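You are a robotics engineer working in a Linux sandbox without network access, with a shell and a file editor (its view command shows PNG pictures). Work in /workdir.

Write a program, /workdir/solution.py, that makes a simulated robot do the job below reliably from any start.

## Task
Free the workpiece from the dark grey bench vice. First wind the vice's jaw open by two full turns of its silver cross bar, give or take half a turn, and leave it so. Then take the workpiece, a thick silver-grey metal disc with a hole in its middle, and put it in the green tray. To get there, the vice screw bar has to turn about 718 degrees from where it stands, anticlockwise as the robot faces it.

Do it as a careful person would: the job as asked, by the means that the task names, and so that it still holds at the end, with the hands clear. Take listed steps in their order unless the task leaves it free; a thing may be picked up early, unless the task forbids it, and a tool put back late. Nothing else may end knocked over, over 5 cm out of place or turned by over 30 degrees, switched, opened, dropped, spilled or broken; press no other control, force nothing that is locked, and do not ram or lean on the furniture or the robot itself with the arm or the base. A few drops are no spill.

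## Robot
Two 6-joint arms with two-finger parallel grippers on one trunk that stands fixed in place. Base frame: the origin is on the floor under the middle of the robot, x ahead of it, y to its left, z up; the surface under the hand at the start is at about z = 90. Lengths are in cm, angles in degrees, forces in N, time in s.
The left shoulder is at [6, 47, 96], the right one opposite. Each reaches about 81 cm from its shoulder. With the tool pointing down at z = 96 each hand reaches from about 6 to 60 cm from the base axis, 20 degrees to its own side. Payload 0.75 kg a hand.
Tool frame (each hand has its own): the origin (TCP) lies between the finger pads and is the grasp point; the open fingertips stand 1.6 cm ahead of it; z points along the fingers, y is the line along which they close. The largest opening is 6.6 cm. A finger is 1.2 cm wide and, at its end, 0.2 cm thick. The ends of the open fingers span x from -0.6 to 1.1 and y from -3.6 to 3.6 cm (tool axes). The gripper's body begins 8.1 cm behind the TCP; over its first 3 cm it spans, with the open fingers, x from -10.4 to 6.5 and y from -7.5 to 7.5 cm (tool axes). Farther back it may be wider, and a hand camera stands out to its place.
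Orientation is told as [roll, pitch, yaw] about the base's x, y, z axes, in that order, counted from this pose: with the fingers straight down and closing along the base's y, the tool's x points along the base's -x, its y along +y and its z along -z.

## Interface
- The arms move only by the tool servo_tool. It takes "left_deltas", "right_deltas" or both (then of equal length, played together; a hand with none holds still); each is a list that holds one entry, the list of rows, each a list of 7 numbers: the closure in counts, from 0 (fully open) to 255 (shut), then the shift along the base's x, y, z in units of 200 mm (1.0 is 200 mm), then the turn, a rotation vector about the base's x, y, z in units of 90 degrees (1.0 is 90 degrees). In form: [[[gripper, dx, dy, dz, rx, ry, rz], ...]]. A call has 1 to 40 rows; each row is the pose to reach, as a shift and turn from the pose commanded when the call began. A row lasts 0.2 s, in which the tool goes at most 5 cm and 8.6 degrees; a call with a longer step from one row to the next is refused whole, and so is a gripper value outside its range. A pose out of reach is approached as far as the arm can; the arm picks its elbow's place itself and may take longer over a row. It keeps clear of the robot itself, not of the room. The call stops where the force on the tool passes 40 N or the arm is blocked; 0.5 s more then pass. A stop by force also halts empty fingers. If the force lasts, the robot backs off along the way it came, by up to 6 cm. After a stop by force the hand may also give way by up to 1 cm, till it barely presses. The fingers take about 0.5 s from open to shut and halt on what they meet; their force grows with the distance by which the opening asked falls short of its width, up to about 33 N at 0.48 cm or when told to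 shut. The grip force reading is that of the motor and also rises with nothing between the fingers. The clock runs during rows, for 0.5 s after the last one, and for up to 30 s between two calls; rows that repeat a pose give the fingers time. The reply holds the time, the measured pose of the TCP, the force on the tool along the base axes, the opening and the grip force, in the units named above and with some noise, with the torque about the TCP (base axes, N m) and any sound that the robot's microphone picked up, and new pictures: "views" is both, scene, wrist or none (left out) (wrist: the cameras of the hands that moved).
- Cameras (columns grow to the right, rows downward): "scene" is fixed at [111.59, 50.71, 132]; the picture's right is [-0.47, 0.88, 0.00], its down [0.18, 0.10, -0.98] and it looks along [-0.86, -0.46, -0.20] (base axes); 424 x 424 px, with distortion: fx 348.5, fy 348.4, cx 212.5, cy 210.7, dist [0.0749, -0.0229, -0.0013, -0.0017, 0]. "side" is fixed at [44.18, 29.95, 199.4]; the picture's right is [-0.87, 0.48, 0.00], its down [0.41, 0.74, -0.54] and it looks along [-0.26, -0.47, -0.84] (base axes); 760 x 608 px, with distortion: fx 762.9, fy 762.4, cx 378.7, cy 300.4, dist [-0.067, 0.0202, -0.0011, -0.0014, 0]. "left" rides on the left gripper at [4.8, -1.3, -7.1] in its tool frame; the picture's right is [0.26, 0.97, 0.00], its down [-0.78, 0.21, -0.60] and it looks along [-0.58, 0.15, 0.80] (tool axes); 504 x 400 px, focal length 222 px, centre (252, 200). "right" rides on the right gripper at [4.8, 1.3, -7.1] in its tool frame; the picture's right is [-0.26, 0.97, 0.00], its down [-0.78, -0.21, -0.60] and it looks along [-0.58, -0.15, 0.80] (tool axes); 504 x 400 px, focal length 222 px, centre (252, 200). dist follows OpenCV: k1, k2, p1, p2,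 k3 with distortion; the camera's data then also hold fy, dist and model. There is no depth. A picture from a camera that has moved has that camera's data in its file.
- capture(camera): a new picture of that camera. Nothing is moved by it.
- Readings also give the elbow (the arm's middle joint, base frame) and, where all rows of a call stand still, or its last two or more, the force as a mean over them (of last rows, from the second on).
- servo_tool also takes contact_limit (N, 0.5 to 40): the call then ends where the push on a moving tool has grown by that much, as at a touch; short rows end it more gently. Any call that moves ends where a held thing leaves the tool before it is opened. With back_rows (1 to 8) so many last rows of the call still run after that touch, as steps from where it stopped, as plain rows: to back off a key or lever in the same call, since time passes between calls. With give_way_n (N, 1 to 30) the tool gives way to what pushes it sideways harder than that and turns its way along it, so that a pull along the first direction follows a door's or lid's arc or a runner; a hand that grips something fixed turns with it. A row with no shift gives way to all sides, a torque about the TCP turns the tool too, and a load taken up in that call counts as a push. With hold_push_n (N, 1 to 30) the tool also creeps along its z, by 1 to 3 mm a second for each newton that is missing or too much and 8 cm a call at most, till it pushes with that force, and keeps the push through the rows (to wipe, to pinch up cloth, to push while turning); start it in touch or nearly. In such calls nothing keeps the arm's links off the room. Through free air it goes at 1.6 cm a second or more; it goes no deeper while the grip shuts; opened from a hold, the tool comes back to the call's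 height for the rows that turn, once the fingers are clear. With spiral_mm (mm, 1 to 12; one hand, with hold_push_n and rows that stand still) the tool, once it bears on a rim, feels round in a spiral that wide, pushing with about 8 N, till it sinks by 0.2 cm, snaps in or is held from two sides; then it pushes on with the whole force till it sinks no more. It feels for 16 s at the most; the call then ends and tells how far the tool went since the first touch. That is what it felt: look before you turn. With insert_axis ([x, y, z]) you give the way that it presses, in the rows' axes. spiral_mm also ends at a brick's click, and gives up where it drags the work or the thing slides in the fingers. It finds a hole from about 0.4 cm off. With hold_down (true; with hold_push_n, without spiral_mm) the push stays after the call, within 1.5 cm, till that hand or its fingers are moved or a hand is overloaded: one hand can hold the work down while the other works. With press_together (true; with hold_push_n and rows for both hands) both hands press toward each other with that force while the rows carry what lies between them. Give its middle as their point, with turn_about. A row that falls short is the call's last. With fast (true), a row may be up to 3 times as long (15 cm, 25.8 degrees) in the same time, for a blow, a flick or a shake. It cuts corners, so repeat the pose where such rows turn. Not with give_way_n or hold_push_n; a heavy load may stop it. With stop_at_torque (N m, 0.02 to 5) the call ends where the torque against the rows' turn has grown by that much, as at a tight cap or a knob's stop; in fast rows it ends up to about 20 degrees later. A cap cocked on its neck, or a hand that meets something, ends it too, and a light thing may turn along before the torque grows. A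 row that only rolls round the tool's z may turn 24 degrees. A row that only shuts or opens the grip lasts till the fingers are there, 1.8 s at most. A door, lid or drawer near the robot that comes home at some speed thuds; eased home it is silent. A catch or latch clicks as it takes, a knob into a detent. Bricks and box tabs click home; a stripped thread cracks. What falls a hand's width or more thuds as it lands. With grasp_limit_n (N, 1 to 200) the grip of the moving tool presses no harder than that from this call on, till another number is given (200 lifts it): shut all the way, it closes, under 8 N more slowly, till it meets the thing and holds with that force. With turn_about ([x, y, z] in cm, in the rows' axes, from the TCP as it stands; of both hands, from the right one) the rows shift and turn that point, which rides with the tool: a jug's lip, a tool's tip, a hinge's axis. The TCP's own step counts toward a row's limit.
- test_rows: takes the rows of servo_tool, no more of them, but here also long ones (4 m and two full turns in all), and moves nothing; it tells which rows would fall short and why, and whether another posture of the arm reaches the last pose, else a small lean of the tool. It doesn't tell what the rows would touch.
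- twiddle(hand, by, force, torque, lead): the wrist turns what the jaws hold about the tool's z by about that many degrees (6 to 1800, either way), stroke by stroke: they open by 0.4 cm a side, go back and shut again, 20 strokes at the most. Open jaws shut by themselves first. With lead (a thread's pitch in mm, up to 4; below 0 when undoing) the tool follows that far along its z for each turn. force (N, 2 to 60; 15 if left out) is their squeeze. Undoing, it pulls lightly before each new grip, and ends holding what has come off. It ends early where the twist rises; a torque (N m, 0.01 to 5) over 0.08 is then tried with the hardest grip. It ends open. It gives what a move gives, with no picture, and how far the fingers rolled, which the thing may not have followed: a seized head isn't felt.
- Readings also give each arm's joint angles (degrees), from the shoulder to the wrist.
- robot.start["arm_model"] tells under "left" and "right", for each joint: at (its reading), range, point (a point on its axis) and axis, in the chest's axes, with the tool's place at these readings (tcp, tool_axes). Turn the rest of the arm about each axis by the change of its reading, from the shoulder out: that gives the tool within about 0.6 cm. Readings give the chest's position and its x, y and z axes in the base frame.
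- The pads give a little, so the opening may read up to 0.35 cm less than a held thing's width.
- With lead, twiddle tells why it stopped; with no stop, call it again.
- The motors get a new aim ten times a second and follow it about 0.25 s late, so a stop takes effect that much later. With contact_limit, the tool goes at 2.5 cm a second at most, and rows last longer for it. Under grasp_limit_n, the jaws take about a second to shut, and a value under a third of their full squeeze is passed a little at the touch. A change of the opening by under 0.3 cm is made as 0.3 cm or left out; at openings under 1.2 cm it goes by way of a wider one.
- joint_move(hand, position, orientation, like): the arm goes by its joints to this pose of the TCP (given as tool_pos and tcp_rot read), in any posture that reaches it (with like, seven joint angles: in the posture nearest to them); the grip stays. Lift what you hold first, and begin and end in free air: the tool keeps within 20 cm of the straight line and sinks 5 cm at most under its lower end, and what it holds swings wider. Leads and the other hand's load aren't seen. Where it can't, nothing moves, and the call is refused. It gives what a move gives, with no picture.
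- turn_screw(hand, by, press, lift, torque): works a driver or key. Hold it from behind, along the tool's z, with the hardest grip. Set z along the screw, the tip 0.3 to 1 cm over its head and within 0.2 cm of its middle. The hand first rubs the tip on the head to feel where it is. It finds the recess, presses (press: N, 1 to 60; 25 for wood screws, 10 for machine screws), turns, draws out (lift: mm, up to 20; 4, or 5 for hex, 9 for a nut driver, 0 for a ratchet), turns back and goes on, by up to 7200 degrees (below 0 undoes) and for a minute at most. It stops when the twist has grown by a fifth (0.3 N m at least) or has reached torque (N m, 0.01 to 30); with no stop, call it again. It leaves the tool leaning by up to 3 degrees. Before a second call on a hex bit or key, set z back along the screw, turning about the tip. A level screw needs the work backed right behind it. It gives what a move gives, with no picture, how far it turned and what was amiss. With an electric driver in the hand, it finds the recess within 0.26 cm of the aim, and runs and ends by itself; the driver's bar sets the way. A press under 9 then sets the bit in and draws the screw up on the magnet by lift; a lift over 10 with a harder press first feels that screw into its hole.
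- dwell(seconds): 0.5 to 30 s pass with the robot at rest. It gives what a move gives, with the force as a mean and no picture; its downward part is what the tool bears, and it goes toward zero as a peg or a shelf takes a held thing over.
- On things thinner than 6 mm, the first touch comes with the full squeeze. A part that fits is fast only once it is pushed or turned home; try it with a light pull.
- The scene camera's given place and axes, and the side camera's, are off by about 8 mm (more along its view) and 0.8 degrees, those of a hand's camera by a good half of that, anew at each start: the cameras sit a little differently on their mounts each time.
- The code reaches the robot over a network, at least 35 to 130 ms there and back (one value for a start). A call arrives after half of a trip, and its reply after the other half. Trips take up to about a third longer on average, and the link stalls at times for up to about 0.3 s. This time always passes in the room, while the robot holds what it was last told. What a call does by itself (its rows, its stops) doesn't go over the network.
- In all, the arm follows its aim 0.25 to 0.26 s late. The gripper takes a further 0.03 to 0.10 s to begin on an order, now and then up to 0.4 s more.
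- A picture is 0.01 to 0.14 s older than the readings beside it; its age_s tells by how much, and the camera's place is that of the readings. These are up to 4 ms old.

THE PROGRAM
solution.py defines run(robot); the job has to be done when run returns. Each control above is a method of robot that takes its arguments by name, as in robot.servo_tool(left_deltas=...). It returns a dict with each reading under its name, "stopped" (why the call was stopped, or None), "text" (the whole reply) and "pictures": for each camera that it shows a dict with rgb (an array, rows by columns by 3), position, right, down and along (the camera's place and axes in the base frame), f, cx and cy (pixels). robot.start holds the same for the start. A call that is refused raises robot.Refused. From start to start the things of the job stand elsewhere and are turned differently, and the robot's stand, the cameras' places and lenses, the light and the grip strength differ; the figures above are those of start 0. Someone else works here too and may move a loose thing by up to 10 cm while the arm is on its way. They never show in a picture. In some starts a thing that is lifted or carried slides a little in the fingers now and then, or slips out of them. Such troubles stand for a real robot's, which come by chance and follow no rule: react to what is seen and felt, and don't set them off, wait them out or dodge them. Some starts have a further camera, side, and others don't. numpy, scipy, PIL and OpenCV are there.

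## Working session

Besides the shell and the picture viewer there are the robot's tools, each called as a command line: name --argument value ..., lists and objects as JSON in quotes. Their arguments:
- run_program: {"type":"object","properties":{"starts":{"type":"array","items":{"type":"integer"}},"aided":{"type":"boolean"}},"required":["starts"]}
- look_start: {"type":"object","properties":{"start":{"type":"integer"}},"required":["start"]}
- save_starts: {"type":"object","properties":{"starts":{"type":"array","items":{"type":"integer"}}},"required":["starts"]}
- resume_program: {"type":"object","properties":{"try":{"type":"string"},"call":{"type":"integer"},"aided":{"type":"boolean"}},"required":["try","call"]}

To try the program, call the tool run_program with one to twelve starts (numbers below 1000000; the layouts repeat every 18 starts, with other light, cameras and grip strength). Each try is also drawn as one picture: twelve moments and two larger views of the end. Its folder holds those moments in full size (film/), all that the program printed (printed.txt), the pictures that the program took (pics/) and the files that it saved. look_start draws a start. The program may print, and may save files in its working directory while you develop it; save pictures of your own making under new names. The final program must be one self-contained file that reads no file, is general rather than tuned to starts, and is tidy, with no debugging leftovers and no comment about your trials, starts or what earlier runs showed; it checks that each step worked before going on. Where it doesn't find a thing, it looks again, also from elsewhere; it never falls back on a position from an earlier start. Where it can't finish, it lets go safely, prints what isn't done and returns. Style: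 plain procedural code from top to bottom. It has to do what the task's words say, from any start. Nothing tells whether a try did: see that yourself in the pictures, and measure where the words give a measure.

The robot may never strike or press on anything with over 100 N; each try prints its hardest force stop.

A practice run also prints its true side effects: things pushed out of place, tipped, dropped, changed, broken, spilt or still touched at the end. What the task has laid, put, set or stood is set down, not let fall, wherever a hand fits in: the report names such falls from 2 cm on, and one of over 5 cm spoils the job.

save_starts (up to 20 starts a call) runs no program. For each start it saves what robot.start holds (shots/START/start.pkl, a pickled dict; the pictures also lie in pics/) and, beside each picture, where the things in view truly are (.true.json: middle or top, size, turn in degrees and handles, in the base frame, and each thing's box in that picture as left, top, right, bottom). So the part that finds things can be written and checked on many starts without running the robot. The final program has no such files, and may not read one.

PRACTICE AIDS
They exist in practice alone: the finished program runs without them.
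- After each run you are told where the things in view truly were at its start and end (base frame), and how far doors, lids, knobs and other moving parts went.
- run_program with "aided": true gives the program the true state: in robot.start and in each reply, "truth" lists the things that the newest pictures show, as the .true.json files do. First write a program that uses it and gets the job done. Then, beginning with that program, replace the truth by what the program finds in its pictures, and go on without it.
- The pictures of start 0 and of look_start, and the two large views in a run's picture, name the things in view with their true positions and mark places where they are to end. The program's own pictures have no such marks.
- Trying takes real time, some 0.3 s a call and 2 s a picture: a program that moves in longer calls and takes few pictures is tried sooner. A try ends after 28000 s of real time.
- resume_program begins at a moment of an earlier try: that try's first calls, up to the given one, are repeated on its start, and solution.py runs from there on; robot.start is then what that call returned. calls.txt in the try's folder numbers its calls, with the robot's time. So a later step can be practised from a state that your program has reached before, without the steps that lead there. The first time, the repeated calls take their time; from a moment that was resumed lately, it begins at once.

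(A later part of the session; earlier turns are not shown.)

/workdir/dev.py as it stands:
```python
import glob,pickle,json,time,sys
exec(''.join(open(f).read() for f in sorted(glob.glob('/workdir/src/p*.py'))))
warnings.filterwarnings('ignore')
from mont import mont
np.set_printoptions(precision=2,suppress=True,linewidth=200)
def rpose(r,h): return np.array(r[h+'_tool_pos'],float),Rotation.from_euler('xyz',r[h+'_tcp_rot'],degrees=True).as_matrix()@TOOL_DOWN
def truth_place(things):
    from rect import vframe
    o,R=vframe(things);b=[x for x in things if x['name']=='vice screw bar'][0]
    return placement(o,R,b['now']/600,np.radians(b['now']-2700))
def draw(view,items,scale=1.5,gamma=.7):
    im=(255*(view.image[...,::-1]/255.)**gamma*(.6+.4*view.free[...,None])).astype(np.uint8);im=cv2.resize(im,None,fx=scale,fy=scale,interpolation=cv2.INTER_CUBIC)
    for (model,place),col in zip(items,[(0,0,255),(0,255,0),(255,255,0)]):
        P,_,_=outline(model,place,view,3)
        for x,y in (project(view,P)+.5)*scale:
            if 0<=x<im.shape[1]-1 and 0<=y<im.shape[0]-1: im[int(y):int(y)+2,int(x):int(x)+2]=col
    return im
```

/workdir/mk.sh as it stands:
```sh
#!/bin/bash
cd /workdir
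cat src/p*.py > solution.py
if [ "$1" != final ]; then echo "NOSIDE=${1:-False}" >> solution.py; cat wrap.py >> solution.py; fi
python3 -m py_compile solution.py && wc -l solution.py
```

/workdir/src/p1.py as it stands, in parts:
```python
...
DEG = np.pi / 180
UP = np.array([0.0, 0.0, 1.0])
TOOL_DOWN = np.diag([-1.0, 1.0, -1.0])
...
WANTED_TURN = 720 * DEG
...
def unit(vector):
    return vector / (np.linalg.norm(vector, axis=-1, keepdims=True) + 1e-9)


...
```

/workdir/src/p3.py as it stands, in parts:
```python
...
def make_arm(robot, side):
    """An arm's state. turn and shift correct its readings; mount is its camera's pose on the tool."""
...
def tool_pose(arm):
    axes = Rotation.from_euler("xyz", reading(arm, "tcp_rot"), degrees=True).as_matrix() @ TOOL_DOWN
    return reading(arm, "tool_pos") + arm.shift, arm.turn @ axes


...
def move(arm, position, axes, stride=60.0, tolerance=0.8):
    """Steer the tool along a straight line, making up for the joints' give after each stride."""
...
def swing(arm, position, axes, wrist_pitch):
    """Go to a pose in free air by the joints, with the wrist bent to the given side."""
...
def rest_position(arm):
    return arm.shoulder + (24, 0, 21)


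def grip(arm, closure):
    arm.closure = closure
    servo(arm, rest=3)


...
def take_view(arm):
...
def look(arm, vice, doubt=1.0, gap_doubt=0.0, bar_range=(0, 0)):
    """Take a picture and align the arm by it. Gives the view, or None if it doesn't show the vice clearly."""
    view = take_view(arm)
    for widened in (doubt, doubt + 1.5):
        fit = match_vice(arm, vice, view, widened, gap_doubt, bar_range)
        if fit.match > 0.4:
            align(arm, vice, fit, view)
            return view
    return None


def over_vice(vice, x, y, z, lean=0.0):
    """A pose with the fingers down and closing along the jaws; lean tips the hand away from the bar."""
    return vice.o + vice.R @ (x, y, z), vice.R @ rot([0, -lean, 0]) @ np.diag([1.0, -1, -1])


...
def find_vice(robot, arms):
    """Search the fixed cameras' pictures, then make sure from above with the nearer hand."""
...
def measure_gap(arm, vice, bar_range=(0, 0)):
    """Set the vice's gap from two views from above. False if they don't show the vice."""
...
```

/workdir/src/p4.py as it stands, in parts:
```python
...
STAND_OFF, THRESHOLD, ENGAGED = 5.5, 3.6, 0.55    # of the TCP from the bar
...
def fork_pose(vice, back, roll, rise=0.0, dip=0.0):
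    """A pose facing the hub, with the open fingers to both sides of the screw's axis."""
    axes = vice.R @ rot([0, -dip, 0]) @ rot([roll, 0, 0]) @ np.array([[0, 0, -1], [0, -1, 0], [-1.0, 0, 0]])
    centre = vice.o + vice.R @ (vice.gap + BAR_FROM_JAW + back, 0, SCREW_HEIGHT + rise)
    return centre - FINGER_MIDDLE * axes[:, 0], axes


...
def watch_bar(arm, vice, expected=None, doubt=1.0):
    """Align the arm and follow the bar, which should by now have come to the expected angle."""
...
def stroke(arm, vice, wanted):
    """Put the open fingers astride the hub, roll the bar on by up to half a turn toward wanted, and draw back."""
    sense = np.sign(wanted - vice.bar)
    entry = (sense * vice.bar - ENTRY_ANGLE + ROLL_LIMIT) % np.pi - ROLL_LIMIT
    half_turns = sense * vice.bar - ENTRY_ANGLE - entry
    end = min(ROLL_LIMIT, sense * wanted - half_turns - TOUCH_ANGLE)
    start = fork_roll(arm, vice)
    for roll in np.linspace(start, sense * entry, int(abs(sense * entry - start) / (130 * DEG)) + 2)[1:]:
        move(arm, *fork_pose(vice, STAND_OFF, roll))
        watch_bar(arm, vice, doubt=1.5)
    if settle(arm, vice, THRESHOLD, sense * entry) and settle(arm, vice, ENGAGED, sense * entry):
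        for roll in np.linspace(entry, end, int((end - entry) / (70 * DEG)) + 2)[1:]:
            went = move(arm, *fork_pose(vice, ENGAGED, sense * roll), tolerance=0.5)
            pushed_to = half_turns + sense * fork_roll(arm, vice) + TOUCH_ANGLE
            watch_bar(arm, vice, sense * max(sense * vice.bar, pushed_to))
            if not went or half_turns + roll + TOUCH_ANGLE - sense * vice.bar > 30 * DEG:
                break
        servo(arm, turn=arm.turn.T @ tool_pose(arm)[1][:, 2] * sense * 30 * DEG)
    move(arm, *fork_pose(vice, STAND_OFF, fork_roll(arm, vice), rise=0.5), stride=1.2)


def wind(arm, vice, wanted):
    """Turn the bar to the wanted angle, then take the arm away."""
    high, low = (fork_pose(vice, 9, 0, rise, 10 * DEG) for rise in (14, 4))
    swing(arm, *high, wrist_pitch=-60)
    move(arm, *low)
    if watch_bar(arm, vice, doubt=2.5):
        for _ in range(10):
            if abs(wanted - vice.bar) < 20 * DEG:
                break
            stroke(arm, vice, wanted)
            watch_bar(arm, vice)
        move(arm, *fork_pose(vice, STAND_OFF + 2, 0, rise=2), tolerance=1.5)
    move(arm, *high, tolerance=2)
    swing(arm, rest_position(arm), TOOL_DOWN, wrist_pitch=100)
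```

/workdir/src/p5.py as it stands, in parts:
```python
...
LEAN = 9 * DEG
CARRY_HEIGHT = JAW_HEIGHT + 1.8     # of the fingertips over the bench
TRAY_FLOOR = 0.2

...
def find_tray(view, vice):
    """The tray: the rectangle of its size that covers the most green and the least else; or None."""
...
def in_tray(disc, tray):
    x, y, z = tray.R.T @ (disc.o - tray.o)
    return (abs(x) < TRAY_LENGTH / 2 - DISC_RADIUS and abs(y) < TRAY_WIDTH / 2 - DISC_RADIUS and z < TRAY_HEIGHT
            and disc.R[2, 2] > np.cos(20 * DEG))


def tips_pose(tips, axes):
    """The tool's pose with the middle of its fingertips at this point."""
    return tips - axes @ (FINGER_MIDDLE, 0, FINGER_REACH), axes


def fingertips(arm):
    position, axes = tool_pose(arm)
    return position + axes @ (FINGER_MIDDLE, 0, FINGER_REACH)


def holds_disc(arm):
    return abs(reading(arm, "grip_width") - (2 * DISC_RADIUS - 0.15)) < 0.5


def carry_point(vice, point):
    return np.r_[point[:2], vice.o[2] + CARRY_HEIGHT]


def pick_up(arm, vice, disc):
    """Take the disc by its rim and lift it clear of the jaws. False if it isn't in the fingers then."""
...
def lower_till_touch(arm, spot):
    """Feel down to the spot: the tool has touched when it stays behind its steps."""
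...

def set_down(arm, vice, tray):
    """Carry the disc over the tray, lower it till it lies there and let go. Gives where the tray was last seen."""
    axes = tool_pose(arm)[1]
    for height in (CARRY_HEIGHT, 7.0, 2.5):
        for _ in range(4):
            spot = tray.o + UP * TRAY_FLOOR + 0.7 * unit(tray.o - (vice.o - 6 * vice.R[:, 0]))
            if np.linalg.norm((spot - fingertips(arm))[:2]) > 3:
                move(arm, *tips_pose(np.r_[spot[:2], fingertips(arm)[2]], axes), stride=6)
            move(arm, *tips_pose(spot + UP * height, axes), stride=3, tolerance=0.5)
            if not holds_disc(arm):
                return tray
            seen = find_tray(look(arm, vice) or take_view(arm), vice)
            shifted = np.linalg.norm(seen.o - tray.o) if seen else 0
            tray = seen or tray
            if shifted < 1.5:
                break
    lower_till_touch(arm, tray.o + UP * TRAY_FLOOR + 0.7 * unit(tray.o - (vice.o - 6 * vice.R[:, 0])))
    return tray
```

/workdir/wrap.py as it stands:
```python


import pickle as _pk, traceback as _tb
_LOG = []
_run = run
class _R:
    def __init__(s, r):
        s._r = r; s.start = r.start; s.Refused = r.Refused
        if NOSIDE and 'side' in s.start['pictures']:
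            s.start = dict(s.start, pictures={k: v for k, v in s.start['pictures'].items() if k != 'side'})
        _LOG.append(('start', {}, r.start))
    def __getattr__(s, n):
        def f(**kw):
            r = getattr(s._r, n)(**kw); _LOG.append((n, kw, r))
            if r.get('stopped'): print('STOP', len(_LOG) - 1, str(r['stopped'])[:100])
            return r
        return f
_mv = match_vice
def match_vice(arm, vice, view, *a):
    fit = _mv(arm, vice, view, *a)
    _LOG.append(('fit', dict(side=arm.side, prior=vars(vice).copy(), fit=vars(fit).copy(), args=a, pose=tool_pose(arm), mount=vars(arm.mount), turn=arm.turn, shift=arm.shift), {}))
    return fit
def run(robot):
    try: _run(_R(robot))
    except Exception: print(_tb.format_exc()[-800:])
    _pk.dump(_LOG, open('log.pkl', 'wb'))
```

```bash
cd /workdir; python3 ana.py 13 | cut -c1-150; python3 ana.py 13 c 185 260
```

```text
  0    3 r m0.60 b0.40 M 326 dR[-0.4  2.3  3.4] dt[ 0.4 -0.1 -0. ] gap4.53 bar    2 exp    0 true    2 tcp[-5.8  0.5 18.3] roll  103
  1    6 r m0.62 b0.35 M 314 dR[-0.1  0.1 -0.1] dt[0.2 0.1 0.1] gap4.47 bar    2 exp    2 true    2 tcp[-4.1 -0.  18.1] roll   95
  2   10 r m0.63 b0.23 M 380 dR[ 0.3 -0.1  0.3] dt[-0.2 -0.2  0. ] gap4.51 bar   -6 exp    2 true    2 tcp[-8.   0.1 15.2] roll  -77
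  3   15 l m0.64 b0.66 M 230 dR[2.9 1.4 1.1] dt[0.4 1.1 0.8] gap4.49 bar    2 exp   -6 true    2 tcp[ 8.8 -1.2  3.4] roll   -3
  4   18 l m0.63 b0.78 M 274 dR[ 0.4  0.1 -0.9] dt[ 0.1  0.2 -0.1] gap4.51 bar    2 exp    2 true    2 tcp[ 5.6 -0.2 -0.2] roll  -62
  5   22 l m0.66 b0.80 M 302 dR[ 0.1 -0.4  0.1] dt[ 0. -0.  0.] gap4.51 bar    2 exp    2 true    2 tcp[3.6 0.2 0.1] roll  -61
  6   27 l m0.66 b0.81 M 329 dR[-0.3 -0.   0.2] dt[ 0.  -0.1  0. ] gap4.51 bar    2 exp    2 true    2 tcp[ 0.6  0.3 -0. ] roll  -61
  7   30 l m0.56 b0.58 M 227 dR[-0.2  0.6 -0.4] dt[-0.1 -0.2  0.2] gap4.54 bar   21 exp   20 true   21 tcp[0.5 0.2 0. ] roll   -2
  8   33 l m0.53 b0.54 M 243 dR[ 0.1 -0.6  0. ] dt[ 0.2 -0.  -0.2] gap4.64 bar   85 exp   85 true   86 tcp[ 0.1 -0.1  0.2] roll   63
  9   36 l m0.59 b0.60 M 204 dR[-0.2  0.1  0.3] dt[-0.1 -0.  -0.2] gap4.75 bar  148 exp  147 true  148 tcp[ 0.3 -0.2  0. ] roll  125
 10   44 l m0.62 b0.71 M 260 dR[-1.1  1.1 -0.4] dt[ 0.   0.1 -0.1] gap4.75 bar  149 exp  148 true  148 tcp[ 5.6 -0.3  0.7] roll   99
 11   47 l m0.63 b0.74 M 257 dR[ 1.3 -0.6  0.2] dt[-0.1  0.2  0.3] gap4.75 bar  148 exp  149 true  148 tcp[ 5.8 -0.1  0.4] roll    2
 12   50 l m0.63 b0.66 M 295 dR[ 0.1 -0.5  0.2] dt[ 0.1  0.1 -0.1] gap4.75 bar  148 exp  148 true  148 tcp[ 5.6 -0.3  0.4] roll  -94
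 13   54 l m0.63 b0.69 M 309 dR[-0.1  0.2  0.1] dt[ 0. -0.  0.] gap4.75 bar  148 exp  148 true  148 tcp[ 3.6  0.  -0. ] roll  -94
 14   59 l m0.60 b0.65 M 317 dR[ 0.  -0.2 -0.1] dt[ 0.  -0.1  0. ] gap4.75 bar  148 exp  148 true  148 tcp[ 0.6  0.2 -0. ] roll  -94
 15   62 l m0.59 b0.65 M 257 dR[ 0.1  0.5 -0. ] dt[-0.1  0.   0.2] gap4.77 bar  161 exp  160 true  161 tcp[ 0.5  0.4 -0.2] roll  -42
 16   65 l m0.58 b0.55 M 251 dR[-0.4 -0.6 -0.3] dt[ 0.1 -0.1 -0. ] gap4.87 bar  219 exp  218 true  219 tcp[0.2 0.3 0.3] roll   17
 17   68 l m0.55 b0.59 M 237 dR[ 0.5  0.1 -0.3] dt[-0.  -0.2 -0.1] gap4.96 bar  273 exp  273 true  273 tcp[ 0.3 -0.   0.3] roll   70
 18   71 l m0.59 b0.60 M 201 dR[-0.4 -0.1  0.4] dt[ 0.   0.1 -0.2] gap5.05 bar  328 exp  327 true  328 tcp[ 0.4 -0.3  0.1] roll  125
 19   79 l m0.61 b0.71 M 254 dR[-1.3  1.  -0.3] dt[ 0.   0.1 -0.1] gap5.05 bar  329 exp  328 true  328 tcp[ 5.5 -0.3  0.6] roll   99
 20   82 l m0.65 b0.72 M 273 dR[ 1.7 -1.2  0.1] dt[-0.1  0.1  0.3] gap5.05 bar  328 exp  329 true  328 tcp[ 5.7 -0.1  0. ] roll    1
 21   85 l m0.64 b0.66 M 297 dR[-0.1  0.3  0.4] dt[-0.   0.1 -0.2] gap5.05 bar  328 exp  328 true  328 tcp[ 5.6 -0.3 -0.2] roll  -94
 22   89 l m0.63 b0.69 M 316 dR[-0.2  0.  -0.2] dt[ 0.  -0.1  0. ] gap5.05 bar  328 exp  328 true  328 tcp[3.6 0.2 0.1] roll  -93
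 23   94 l m0.60 b0.67 M 322 dR[-0.  -0.1  0.1] dt[ 0.  -0.1  0. ] gap5.05 bar  328 exp  328 true  328 tcp[ 0.5  0.3 -0.1] roll  -94
 24   97 l m0.60 b0.65 M 282 dR[ 0.1  0.6 -0.1] dt[-0.1  0.   0.2] gap5.07 bar  341 exp  340 true  341 tcp[ 0.5  0.2 -0.1] roll  -42
 25  100 l m0.59 b0.55 M 256 dR[-0.4 -0.7 -0.3] dt[ 0.1 -0.2  0. ] gap5.17 bar  399 exp  398 true  398 tcp[0.3 0.1 0.2] roll   16
 26  103 l m0.53 b0.55 M 238 dR[ 0.7  0.1 -0.2] dt[-0.  -0.2 -0.1] gap5.26 bar  452 exp  452 true  453 tcp[ 0.3 -0.   0.1] roll   70
 27  106 l m0.59 b0.60 M 200 dR[-0.4 -0.2  0.5] dt[ 0.   0.1 -0.2] gap5.35 bar  508 exp  507 true  508 tcp[ 0.4 -0.1 -0. ] roll  126
 28  114 l m0.62 b0.73 M 256 dR[-1.3  1.2 -0.4] dt[-0.   0.1 -0.1] gap5.35 bar  510 exp  508 true  508 tcp[ 5.5 -0.3  0.6] roll   99
 29  117 l m0.64 b0.71 M 272 dR[ 1.5 -1.2  0.2] dt[-0.   0.1  0.3] gap5.35 bar  508 exp  510 true  508 tcp[ 5.7 -0.1  0.1] roll    1
 30  120 l m0.64 b0.67 M 297 dR[0.  0.3 0.4] dt[-0.   0.1 -0.1] gap5.35 bar  509 exp  508 true  508 tcp[ 5.6 -0.3 -0.2] roll  -94
 31  124 l m0.63 b0.70 M 313 dR[-0.1  0.  -0.2] dt[ 0.  -0.1  0. ] gap5.35 bar  509 exp  509 true  508 tcp[3.6 0.2 0.1] roll  -93
 32  129 l m0.62 b0.65 M 331 dR[-0.  -0.   0.1] dt[ 0.  -0.1  0. ] gap5.35 bar  509 exp  509 true  508 tcp[ 0.6  0.3 -0. ] roll  -93
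 33  132 l m0.60 b0.63 M 280 dR[0.1 0.6 0. ] dt[-0.1  0.   0.1] gap5.37 bar  522 exp  521 true  522 tcp[ 0.5  0.3 -0.1] roll  -41
 34  135 l m0.58 b0.55 M 252 dR[-0.4 -0.6 -0.3] dt[ 0.1 -0.2 -0. ] gap5.47 bar  579 exp  579 true  579 tcp[0.2 0.2 0.2] roll   17
 35  138 l m0.54 b0.59 M 233 dR[ 0.5 -0.  -0.1] dt[-0.  -0.1 -0.1] gap5.56 bar  632 exp  632 true  633 tcp[ 0.3 -0.   0.2] roll   70
 36  141 l m0.60 b0.59 M 202 dR[-0.4 -0.2  0.4] dt[ 0.1  0.  -0.2] gap5.65 bar  688 exp  687 true  688 tcp[ 0.4 -0.1 -0. ] roll  125
 37  149 l m0.63 b0.72 M 262 dR[-1.2  1.3 -0.4] dt[-0.   0.1 -0.1] gap5.65 bar  689 exp  688 true  688 tcp[ 5.5 -0.3  0.6] roll   99
 38  152 l m0.62 b0.72 M 248 dR[ 1.5 -1.2  0.1] dt[-0.   0.1  0.3] gap5.65 bar  688 exp  689 true  688 tcp[ 5.7 -0.2 -0. ] roll    1
 39  155 l m0.64 b0.67 M 299 dR[-0.1  0.2  0.3] dt[ 0.   0.1 -0.1] gap5.65 bar  688 exp  688 true  688 tcp[ 5.6 -0.2 -0.1] roll  -94
 40  159 l m0.62 b0.68 M 309 dR[-0.   0.1 -0.1] dt[ 0. -0.  0.] gap5.65 bar  688 exp  688 true  688 tcp[3.7 0.2 0.2] roll  -93
 41  164 l m0.61 b0.65 M 315 dR[-0.1 -0.1  0. ] dt[ 0.  -0.1 -0. ] gap5.65 bar  688 exp  688 true  688 tcp[0.5 0.2 0.1] roll  -94
 42  167 l m0.60 b0.65 M 244 dR[ 0.2  0.5 -0.2] dt[-0.2 -0.   0.2] gap5.69 bar  712 exp  712 true  713 tcp[ 0.5  0.1 -0. ] roll  -30
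 43  175 l m0.63 b0.75 M 259 dR[ 0.  -0.2  0. ] dt[ 0.1  0.1 -0.2] gap5.69 bar  713 exp  712 true  713 tcp[5.4 0.1 0.7] roll  -58
 44  181 r m0.69 b0.00 M 152 dR[1.2 1.2 0.2] dt[ 0.1 -0.4 -0.1] gap5.69 bar  713 exp  713 true  713 tcp[-29.6   0.8  14.2] roll  179
 45  185 r m0.63 b0.34 M 357 dR[-1.3 -1.2 -0.7] dt[0.1 0.5 0.1] gap5.64 bar  713 exp  713 true  713 tcp[-6.  -0.5 17.8] roll   27
 46  189 r m0.65 b0.44 M 378 dR[0.2 0.1 0.5] dt[-0.2 -0.2 -0. ] gap5.67 bar  713 exp  713 true  713 tcp[-9.1  0.2 15.1] roll -128
 47  191 r m0.64 b0.49 M 375 dR[0. 0. 0.] dt[ 0. -0. -0.] gap5.65 bar  713 exp  713 true  713 tcp[-9.1  0.2 15.2] roll -130
 48  194 r m0.66 b0.41 M 461 dR[-0.   0.9  0.6] dt[-0.1  0.1  0. ] gap5.65 bar  715 exp  713 true  713 tcp[-10.4   0.6  10.1] roll -174
 49  201 r m0.72 b0.34 M 546 dR[-0.  -1.   0.3] dt[-0.1  0.  -0.1] gap5.65 bar  712 exp  715 true  713 tcp[-10.1   0.6   6.3] roll  180
 50  206 r m0.69 b0.00 M 448 dR[ 0.1 -0.1  0.2] dt[-0.  0.  0.] gap5.65 bar  712 exp  712 true  713 tcp[-10.2   0.5   4.5] roll -179
 51  218 r m0.55 b0.00 M 108 dR[ 0.7  0.2 -0.9] dt[ 0.  -0.3 -0. ] gap5.65 bar  712 exp  712 true  713 tcp[-31.    1.8  10.3] roll  172
 52  223 r m0.75 b0.00 M 125 dR[-0.1  0.3  0.6] dt[ 0.1 -0.   0. ] gap5.65 bar  712 exp  712 true  713 tcp[-31.5   0.8   2.9] roll -174
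 53  227 r m0.74 b0.00 M 129 dR[ 1.3 -2.1  0.6] dt[-0.4 -0.6  0.1] gap5.65 bar  712 exp  712 true  713 tcp[-31.    1.8  -1.8] roll -179
 54  245 r m0.59 b0.00 M 108 dR[-0.3  0.9 -0.6] dt[ 0.1  0.1 -0.1] gap5.65 bar  712 exp  712 true  713 tcp[-31.2   1.3  10.3] roll  178
185 fit
186 r 0 cmd [-3.22  0.64 -2.6 ] [-1. -1. -1.] got [-2.78  0.42 -3.68] z 110.01 F [ 10. -24.  12.] T [ 0.2  0.2 -0.1] w 6.6 
187 r 0 cmd [-0.44  0.22  1.08] [-1. -1.  0.] got [-0.48  0.17  0.96] z 110.97 F [  9. -23.  11.] T [ 0.2  0.2 -0.1] w 6.6 
188 capture
189 fit
190 capture
191 fit
192 r 0 cmd [-1.12  0.4  -5.28] [ 0. -9.  1.] got [-1.31  0.57 -5.01] z 105.96 F [  6. -21.   7.] T [0.3 0.1 0. ] w 6.6 
193 capture
194 fit
195 r 0 cmd [ 0.03 -0.02 -0.97] [0. 1. 1.] got [-0.15  0.06 -0.57] z 105.39 F [  4. -16.   8.] T [0.4 0.1 0. ] w 6.6 
196 r 0 cmd [ 0.2  -0.1  -1.37] [0. 1. 0.] got [ 0.18 -0.02 -1.03] z 104.36 F [  3. -13.   6.] T [ 0.4  0.  -0. ] w 6.6 
197 r 0 cmd [ 0.06 -0.1  -1.31] [ 0.  0. -0.] got [-0.   -0.08 -1.  ] z 103.36 F [ 2. -9.  7.] T [0.4 0.1 0. ] w 6.6 
198 r 0 cmd [ 0.08 -0.03 -1.29] [ 1.  0. -0.] got [ 0.13  0.06 -0.92] z 102.44 F [ 0. -2.  4.] T [ 0.1 -0.   0. ] w 6.6 
199 r 0 cmd [-0.05 -0.1  -0.37] [ 1. -0. -0.] got [ 0.04 -0.04 -0.38] z 102.06 F [ 1. -3.  7.] T [0.4 0.2 0. ] w 6.6 
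200 capture
201 fit
202 r 0 cmd [-0.07 -0.02 -0.58] [ 0. -1.  0.] got [-0.01 -0.06 -0.55] z 101.51 F [ 1. -4.  8.] T [0.3 0.2 0. ] w 6.6 
203 r 0 cmd [-0.12  0.01 -0.6 ] [-0. -0.  0.] got [-0.17  0.01 -0.81] z 100.7 F [ 3. -6.  6.] T [0.4 0.2 0. ] w 6.6 
204 r 0 cmd [-0.02 -0.02 -0.37] [-0. -0.  0.] got [-0.01  0.04 -0.41] z 100.29 F [ 2. -6.  7.] T [0.3 0.2 0. ] w 6.6 
205 capture
206 fit
207 r 255 cmd [0. 0. 0.] [0. 0. 0.] got [-0.02  0.02 -0.16] z 100.13 F [-0.  3.  1.] T [-0.1  0.   0. ] w 4.52 
208 r 255 cmd [-0.14  0.    1.12] [-0. -0.  0.] got [-0.15  0.16  0.16] z 100.29 F [-2.  9. -7.] T [-0.4 -0.  -0.1] w 4.52 
209 r 255 cmd [-0.13 -0.15  2.08] [-1. -0.  0.] got [-0.04 -0.23  1.83] z 102.12 F [ -2.   9. -10.] T [-0.4 -0.1 -0.1] w 4.52 
210 r 255 cmd [-0.24  0.08  1.36] [-1. -0. -0.] got [-0.21 -0.08  0.99] z 103.11 F [ 1. -2. -6.] T [ 0.  -0.1  0. ] w 4.52 
211 r 255 cmd [-0.17  0.17  1.49] [-1. -0. -0.] got [-0.18  0.16  1.4 ] z 104.51 F [ 1.  0. -7.] T [-0.2  0.   0. ] w 4.52 
212 r 255 cmd [-0.12  0.02  1.21] [-0. -0. -0.] got [-0.11 -0.06  1.15] z 105.66 F [ 1. -0. -8.] T [-0.2  0.  -0. ] w 4.52 
213 r 255 cmd [-5.   0.3  0. ] [0. 0. 0.] got [-4.99  0.01  0.76] z 106.42 F [  3. -20.   5.] T [-0.2  0.1 -0.1] w 4.49 
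214 r 255 cmd [-5.02  0.6  -0.76] [1. 0. 0.] got [-4.97  0.54 -0.71] z 105.71 F [  2. -20.   6.] T [-0.3 -0.1 -0.1] w 4.49 
215 r 255 cmd [-5.05  0.36 -0.05] [ 0.  1. -0.] got [-5.19  0.4  -0.08] z 105.63 F [ -1. -16.   2.] T [-0.4 -0.  -0.1] w 4.49 
216 r 255 cmd [-4.86  0.27  0.03] [0. 0. 0.] got [-4.84  0.69  0.41] z 106.04 F [  3.  12. -10.] T [-0.4  0.1 -0.1] w 4.49 
217 capture
218 fit
219 r 255 cmd [-0.15 -0.35 -2.45] [ 1.  0. -1.] got [-0.32 -0.3  -1.41] z 104.63 F [-1. -3.  7.] T [ 0.3 -0.1  0.1] w 4.49 
220 r 255 cmd [ 0.02 -0.4  -3.49] [ 1. -0. -0.] got [-0.07 -0.33 -3.5 ] z 101.13 F [-2. -3.  7.] T [ 0.4 -0.1  0. ] w 4.49 
221 r 255 cmd [-0.05 -0.42 -2.44] [ 0. -0.  0.] got [-0.04 -0.46 -2.42] z 98.71 F [-1. -4.  7.] T [ 0.3 -0.   0. ] w 4.49 
222 capture
223 fit
224 r 255 cmd [ 0.01  0.19 -2.24] [-0.  0.  1.] got [ 0.01  0.14 -2.19] z 96.52 F [-2. -3.  6.] T [ 0.3 -0.1 -0. ] w 4.49 
225 r 255 cmd [ 0.01  0.23 -2.29] [ 0.  0. -0.] got [ 0.03  0.33 -2.35] z 94.17 F [-2. -3.  6.] T [ 0.3 -0.1  0. ] w 4.49 
226 capture
227 fit
228 r 255 cmd [-0.07 -0.13 -0.35] [0. 0. 0.] got [-0.01  0.03 -0.62] z 93.55 F [1. 4. 3.] T [ 0.4 -0.1  0. ] w 4.49 
229 r 255 cmd [-0.07 -0.16 -0.35] [0. 0. 0.] got [-0.01 -0.16 -0.33] z 93.22 F [-0.  4.  2.] T [ 0.4 -0.1  0. ] w 4.49 
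230 r 255 cmd [-0.06 -0.08 -0.35] [0. 0. 0.] got [-0.04 -0.16 -0.28] z 92.94 F [1. 3. 3.] T [ 0.3 -0.1  0. ] w 4.49 
231 r 255 cmd [-0.04  0.   -0.35] [0. 0. 0.] got [-0.04 -0.13 -0.27] z 92.67 F [-1. -4.  5.] T [ 0.4 -0.   0. ] w 4.49 
232 r 255 cmd [-0.02  0.07 -0.35] [0. 0. 0.] got [-0.    0.06 -0.29] z 92.38 F [-0. -5. 10.] T [ 0.5 -0.   0. ] w 4.49 
233 r 255 cmd [-0.02  0.04 -0.35] [0. 0. 0.] got [-0.01 -0.02 -0.04] z 92.34 F [ -2. -10.  17.] T [ 0.6 -0.1  0. ] w 4.49 
234 r 255 cmd [-0.02  0.06 -0.35] [0. 0. 0.] got [ 0.01 -0.01 -0.02] z 92.32 F [-2. -9. 19.] T [ 0.6 -0.2  0. ] w 4.49 
235 r 255 cmd [0.  0.  0.6] [0. 0. 0.] got [0.01 0.   0.  ] z 92.32 F [0. 1. 6.] T [-0.5  0.1 -0.1] w 4.49 
236 r 0 cmd [0. 0. 0.] [0. 0. 0.] got [-0.03 -0.    0.02] z 92.34 F [-0.  3. -1.] T [-0.3 -0.  -0. ] w 6.6 
237 r 0 cmd [0.   0.   1.94] [0. 0. 0.] got [0.11 0.58 0.41] z 92.75 F [ 2.  7. -9.] T [-0.4  0.  -0. ] w 6.6 
238 r 0 cmd [-0.11 -0.58  3.47] [-2.  1. -0.] got [-0.18 -0.78  3.03] z 95.78 F [ 2.  2. -9.] T [-0.3  0.1 -0. ] w 6.6 
239 r 0 cmd [0.06 0.21 2.38] [-1.  0.  0.] got [0.04 0.07 2.44] z 98.22 F [ 0.  2. -9.] T [-0.4  0.1  0. ] w 6.6 
240 r 0 cmd [0.02 0.13 1.88] [ 0. -0. -0.] got [0.01 0.07 1.85] z 100.07 F [ 0.  2. -8.] T [-0.3  0.  -0. ] w 6.6 
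241 r 0 cmd [0.01 0.06 1.97] [0. 0. 0.] got [ 0.03 -0.04  1.96] z 102.03 F [ 1.  0. -9.] T [-0.4 -0.   0. ] w 6.6 
242 r 0 cmd [-0.02  0.11  1.95] [ 0.  0. -0.] got [-0.07  0.06  1.9 ] z 103.93 F [ 1.  1. -9.] T [-0.4  0.   0. ] w 6.6 
243 r 0 cmd [0.05 0.05 1.99] [-0. -0.  0.] got [-0.01 -0.04  2.19] z 106.12 F [ 0.  4. -9.] T [-0.4 -0.  -0. ] w 6.6 
244 capture
245 fit
246 r 0 cmd [-10.37  23.14  10.9 ] [-0.  6. 47.] got [-10.47  22.85  11.72] z 117.84 F [  0.   1. -10.] T [-0.3  0.2  0. ] w 6.6 
```

View /workdir/runs/008_start13/film.png

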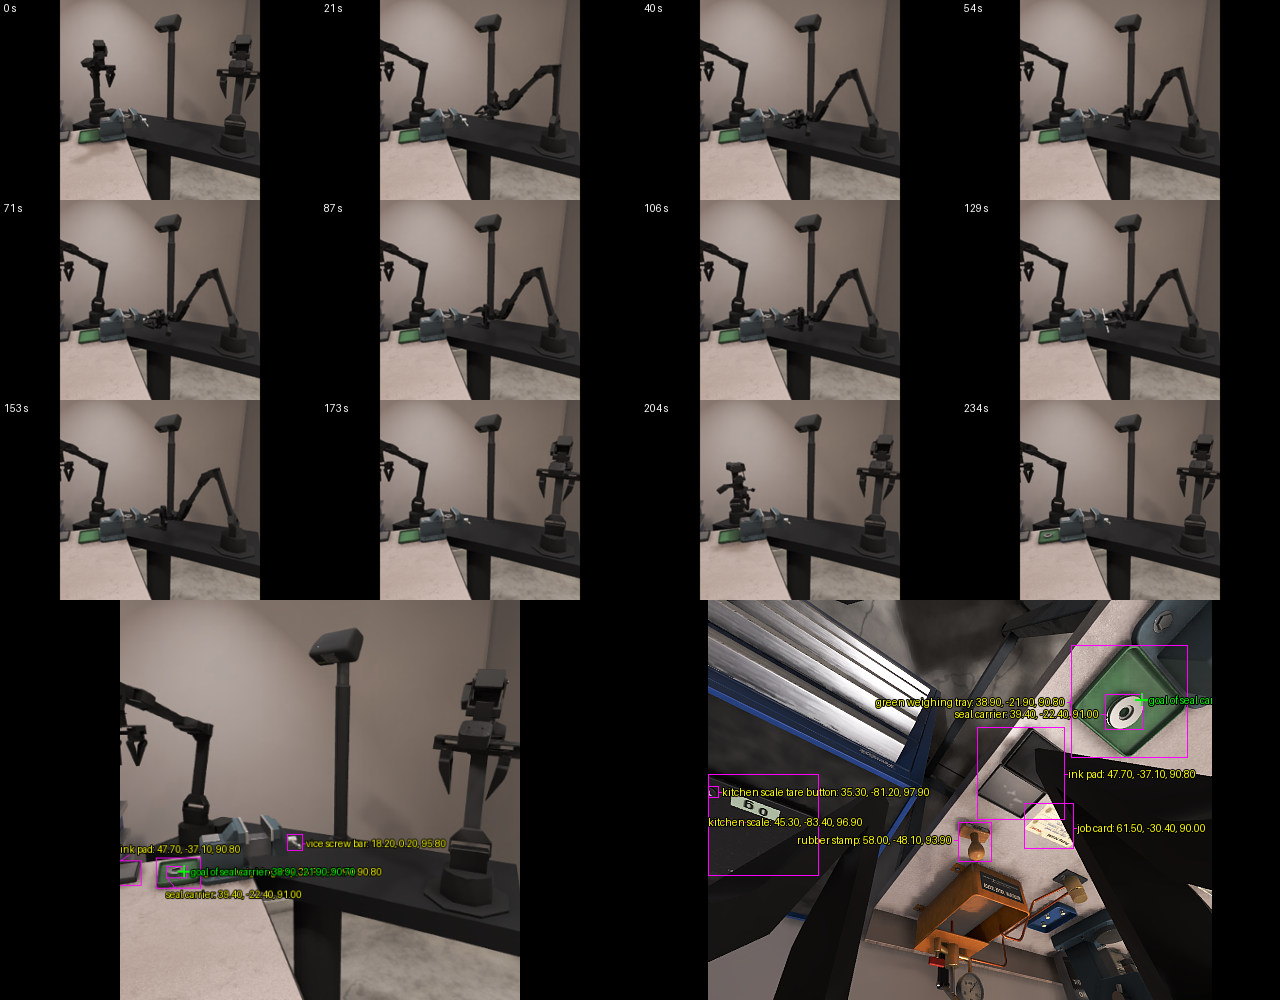

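```bash
cd /workdir && python3 - <<'E'
s=open('src/p3.py').read()
s=s.replace("        if fit.match > 0.4:\n","        if fit.match > 0.42 and fit.merit > 70:\n")
open('src/p3.py','w').write(s)

s=open('src/p4.py').read()
s=s[:s.index("def wind(")]+'''def wind(arm, vice, angle):
    """Turn the bar on by the angle, then take the arm away. Gives the angle that it was seen to turn."""
    high = fork_pose(vice, 9, 0, 14, 10 * DEG)
    swing(arm, *high, wrist_pitch=-60)
    turned = 0.0
    for rise, dip in ((4, 10), (6, 25), (1, 0)):
        move(arm, *fork_pose(vice, 9, 0, rise, dip * DEG))
        if watch_bar(arm, vice, doubt=2.5):
            first = vice.bar
            for _ in range(10):
                stroke(arm, vice, first + angle)
                turned = vice.bar - first
                if abs(angle - turned) < 20 * DEG:
                    break
            move(arm, *fork_pose(vice, STAND_OFF + 2, 0, rise=2), tolerance=1.5)
            break
    move(arm, *high, tolerance=2)
    swing(arm, rest_position(arm), TOOL_DOWN, wrist_pitch=100)
    return turned
'''
s=s.replace('''rise=0.5), stride=1.2)
''','''rise=0.5), stride=1.2)
    watch_bar(arm, vice)
''')
open('src/p4.py','w').write(s)

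s=open('src/p5.py').read()
s=s.replace("TRAY_FLOOR = 0.2","TRAY_FLOOR = 0.4")
s=s[:s.index("def set_down(")]+'''def search(arm, vice, finder, lookouts):
    """Look for a thing from one place over the bench after another, till the finder sees it."""
    for x, y in lookouts:
        move(arm, *over_vice(vice, x, y, 20, LEAN), tolerance=2)
        thing = finder(look(arm, vice) or take_view(arm), vice)
        if thing:
            return thing
    return None


def resting_spot(vice, tray):
    """The middle of the tray's floor, a little to the side away from the vice."""
    return tray.o + UP * TRAY_FLOOR + 0.7 * unit(tray.o - (vice.o - 6 * vice.R[:, 0]))


def set_down(arm, vice, tray):
    """Carry the disc over the tray and lower it till it lies there. False if the disc or the tray is lost."""
    axes = over_vice(vice, 0, 0, 0, LEAN)[1]
    for height in (CARRY_HEIGHT, 7.0, 2.0):
        for _ in range(4):
            spot = resting_spot(vice, tray)
            if np.linalg.norm((spot - fingertips(arm))[:2]) > 3:
                move(arm, *tips_pose(np.r_[spot[:2], fingertips(arm)[2]], axes), stride=6)
            move(arm, *tips_pose(spot + UP * height, axes), stride=3, tolerance=0.5)
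            if not holds_disc(arm):
                return False
            view = (height == CARRY_HEIGHT and look(arm, vice)) or take_view(arm)
            seen = find_tray(view, vice)
            if not seen:
                return False
            shifted, tray = np.linalg.norm(seen.o - tray.o), seen
            if shifted < 1.5:
                break
    lower_till_touch(arm, resting_spot(vice, tray))
    return holds_disc(arm)


def rise(arm, vice):
    move(arm, *tips_pose(carry_point(vice, fingertips(arm)), tool_pose(arm)[1]), stride=2.5)


def move_disc(arm, vice):
    over_jaws, around = [(5, 0)], [(-16, 0), (-22, 12), (-22, -12), (-4, 14), (-4, -14), (-28, 0)]
    for attempt in range(5):
        tray = search(arm, vice, find_tray, around)
        disc = search(arm, vice, find_disc, over_jaws + around if attempt == 0 else around[:1] + over_jaws + around[1:])
        print('tray', tray and (vice.R.T@(tray.o-vice.o)).round(1), 'disc', disc and ((vice.R.T@(disc.o-vice.o)).round(1), round(disc.match,2), disc.R[:,2].round(2)))
        if not (tray and disc):
            raise RuntimeError("lost")
        if in_tray(disc, tray):
            return
        if pick_up(arm, vice, disc):
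            print('set down', set_down(arm, vice, tray))
        else: print('pick failed')
        grip(arm, 0)
        rise(arm, vice)
'''
open('src/p5.py','w').write(s)
E
cat > src/p9.py <<'E'


def run(robot):
    arms = [make_arm(robot, side) for side in ("left", "right")]
    vice, picker = find_vice(robot, arms)
    first_gap = vice.gap
    winder = max(arms, key=lambda arm: unit(arm.shoulder - vice.o) @ vice.R[:, 0])
    move(picker, rest_position(picker), TOOL_DOWN, tolerance=2)
    turned = wind(winder, vice, WANTED_TURN)
    measure_gap(picker, vice)
    print('gap', round(first_gap,2), round(vice.gap-first_gap,2), round(turned/DEG))
    move_disc(picker, vice)
    move(picker, rest_position(picker), TOOL_DOWN, tolerance=2)
E
./mk.sh True
```

```text
879 solution.py
```

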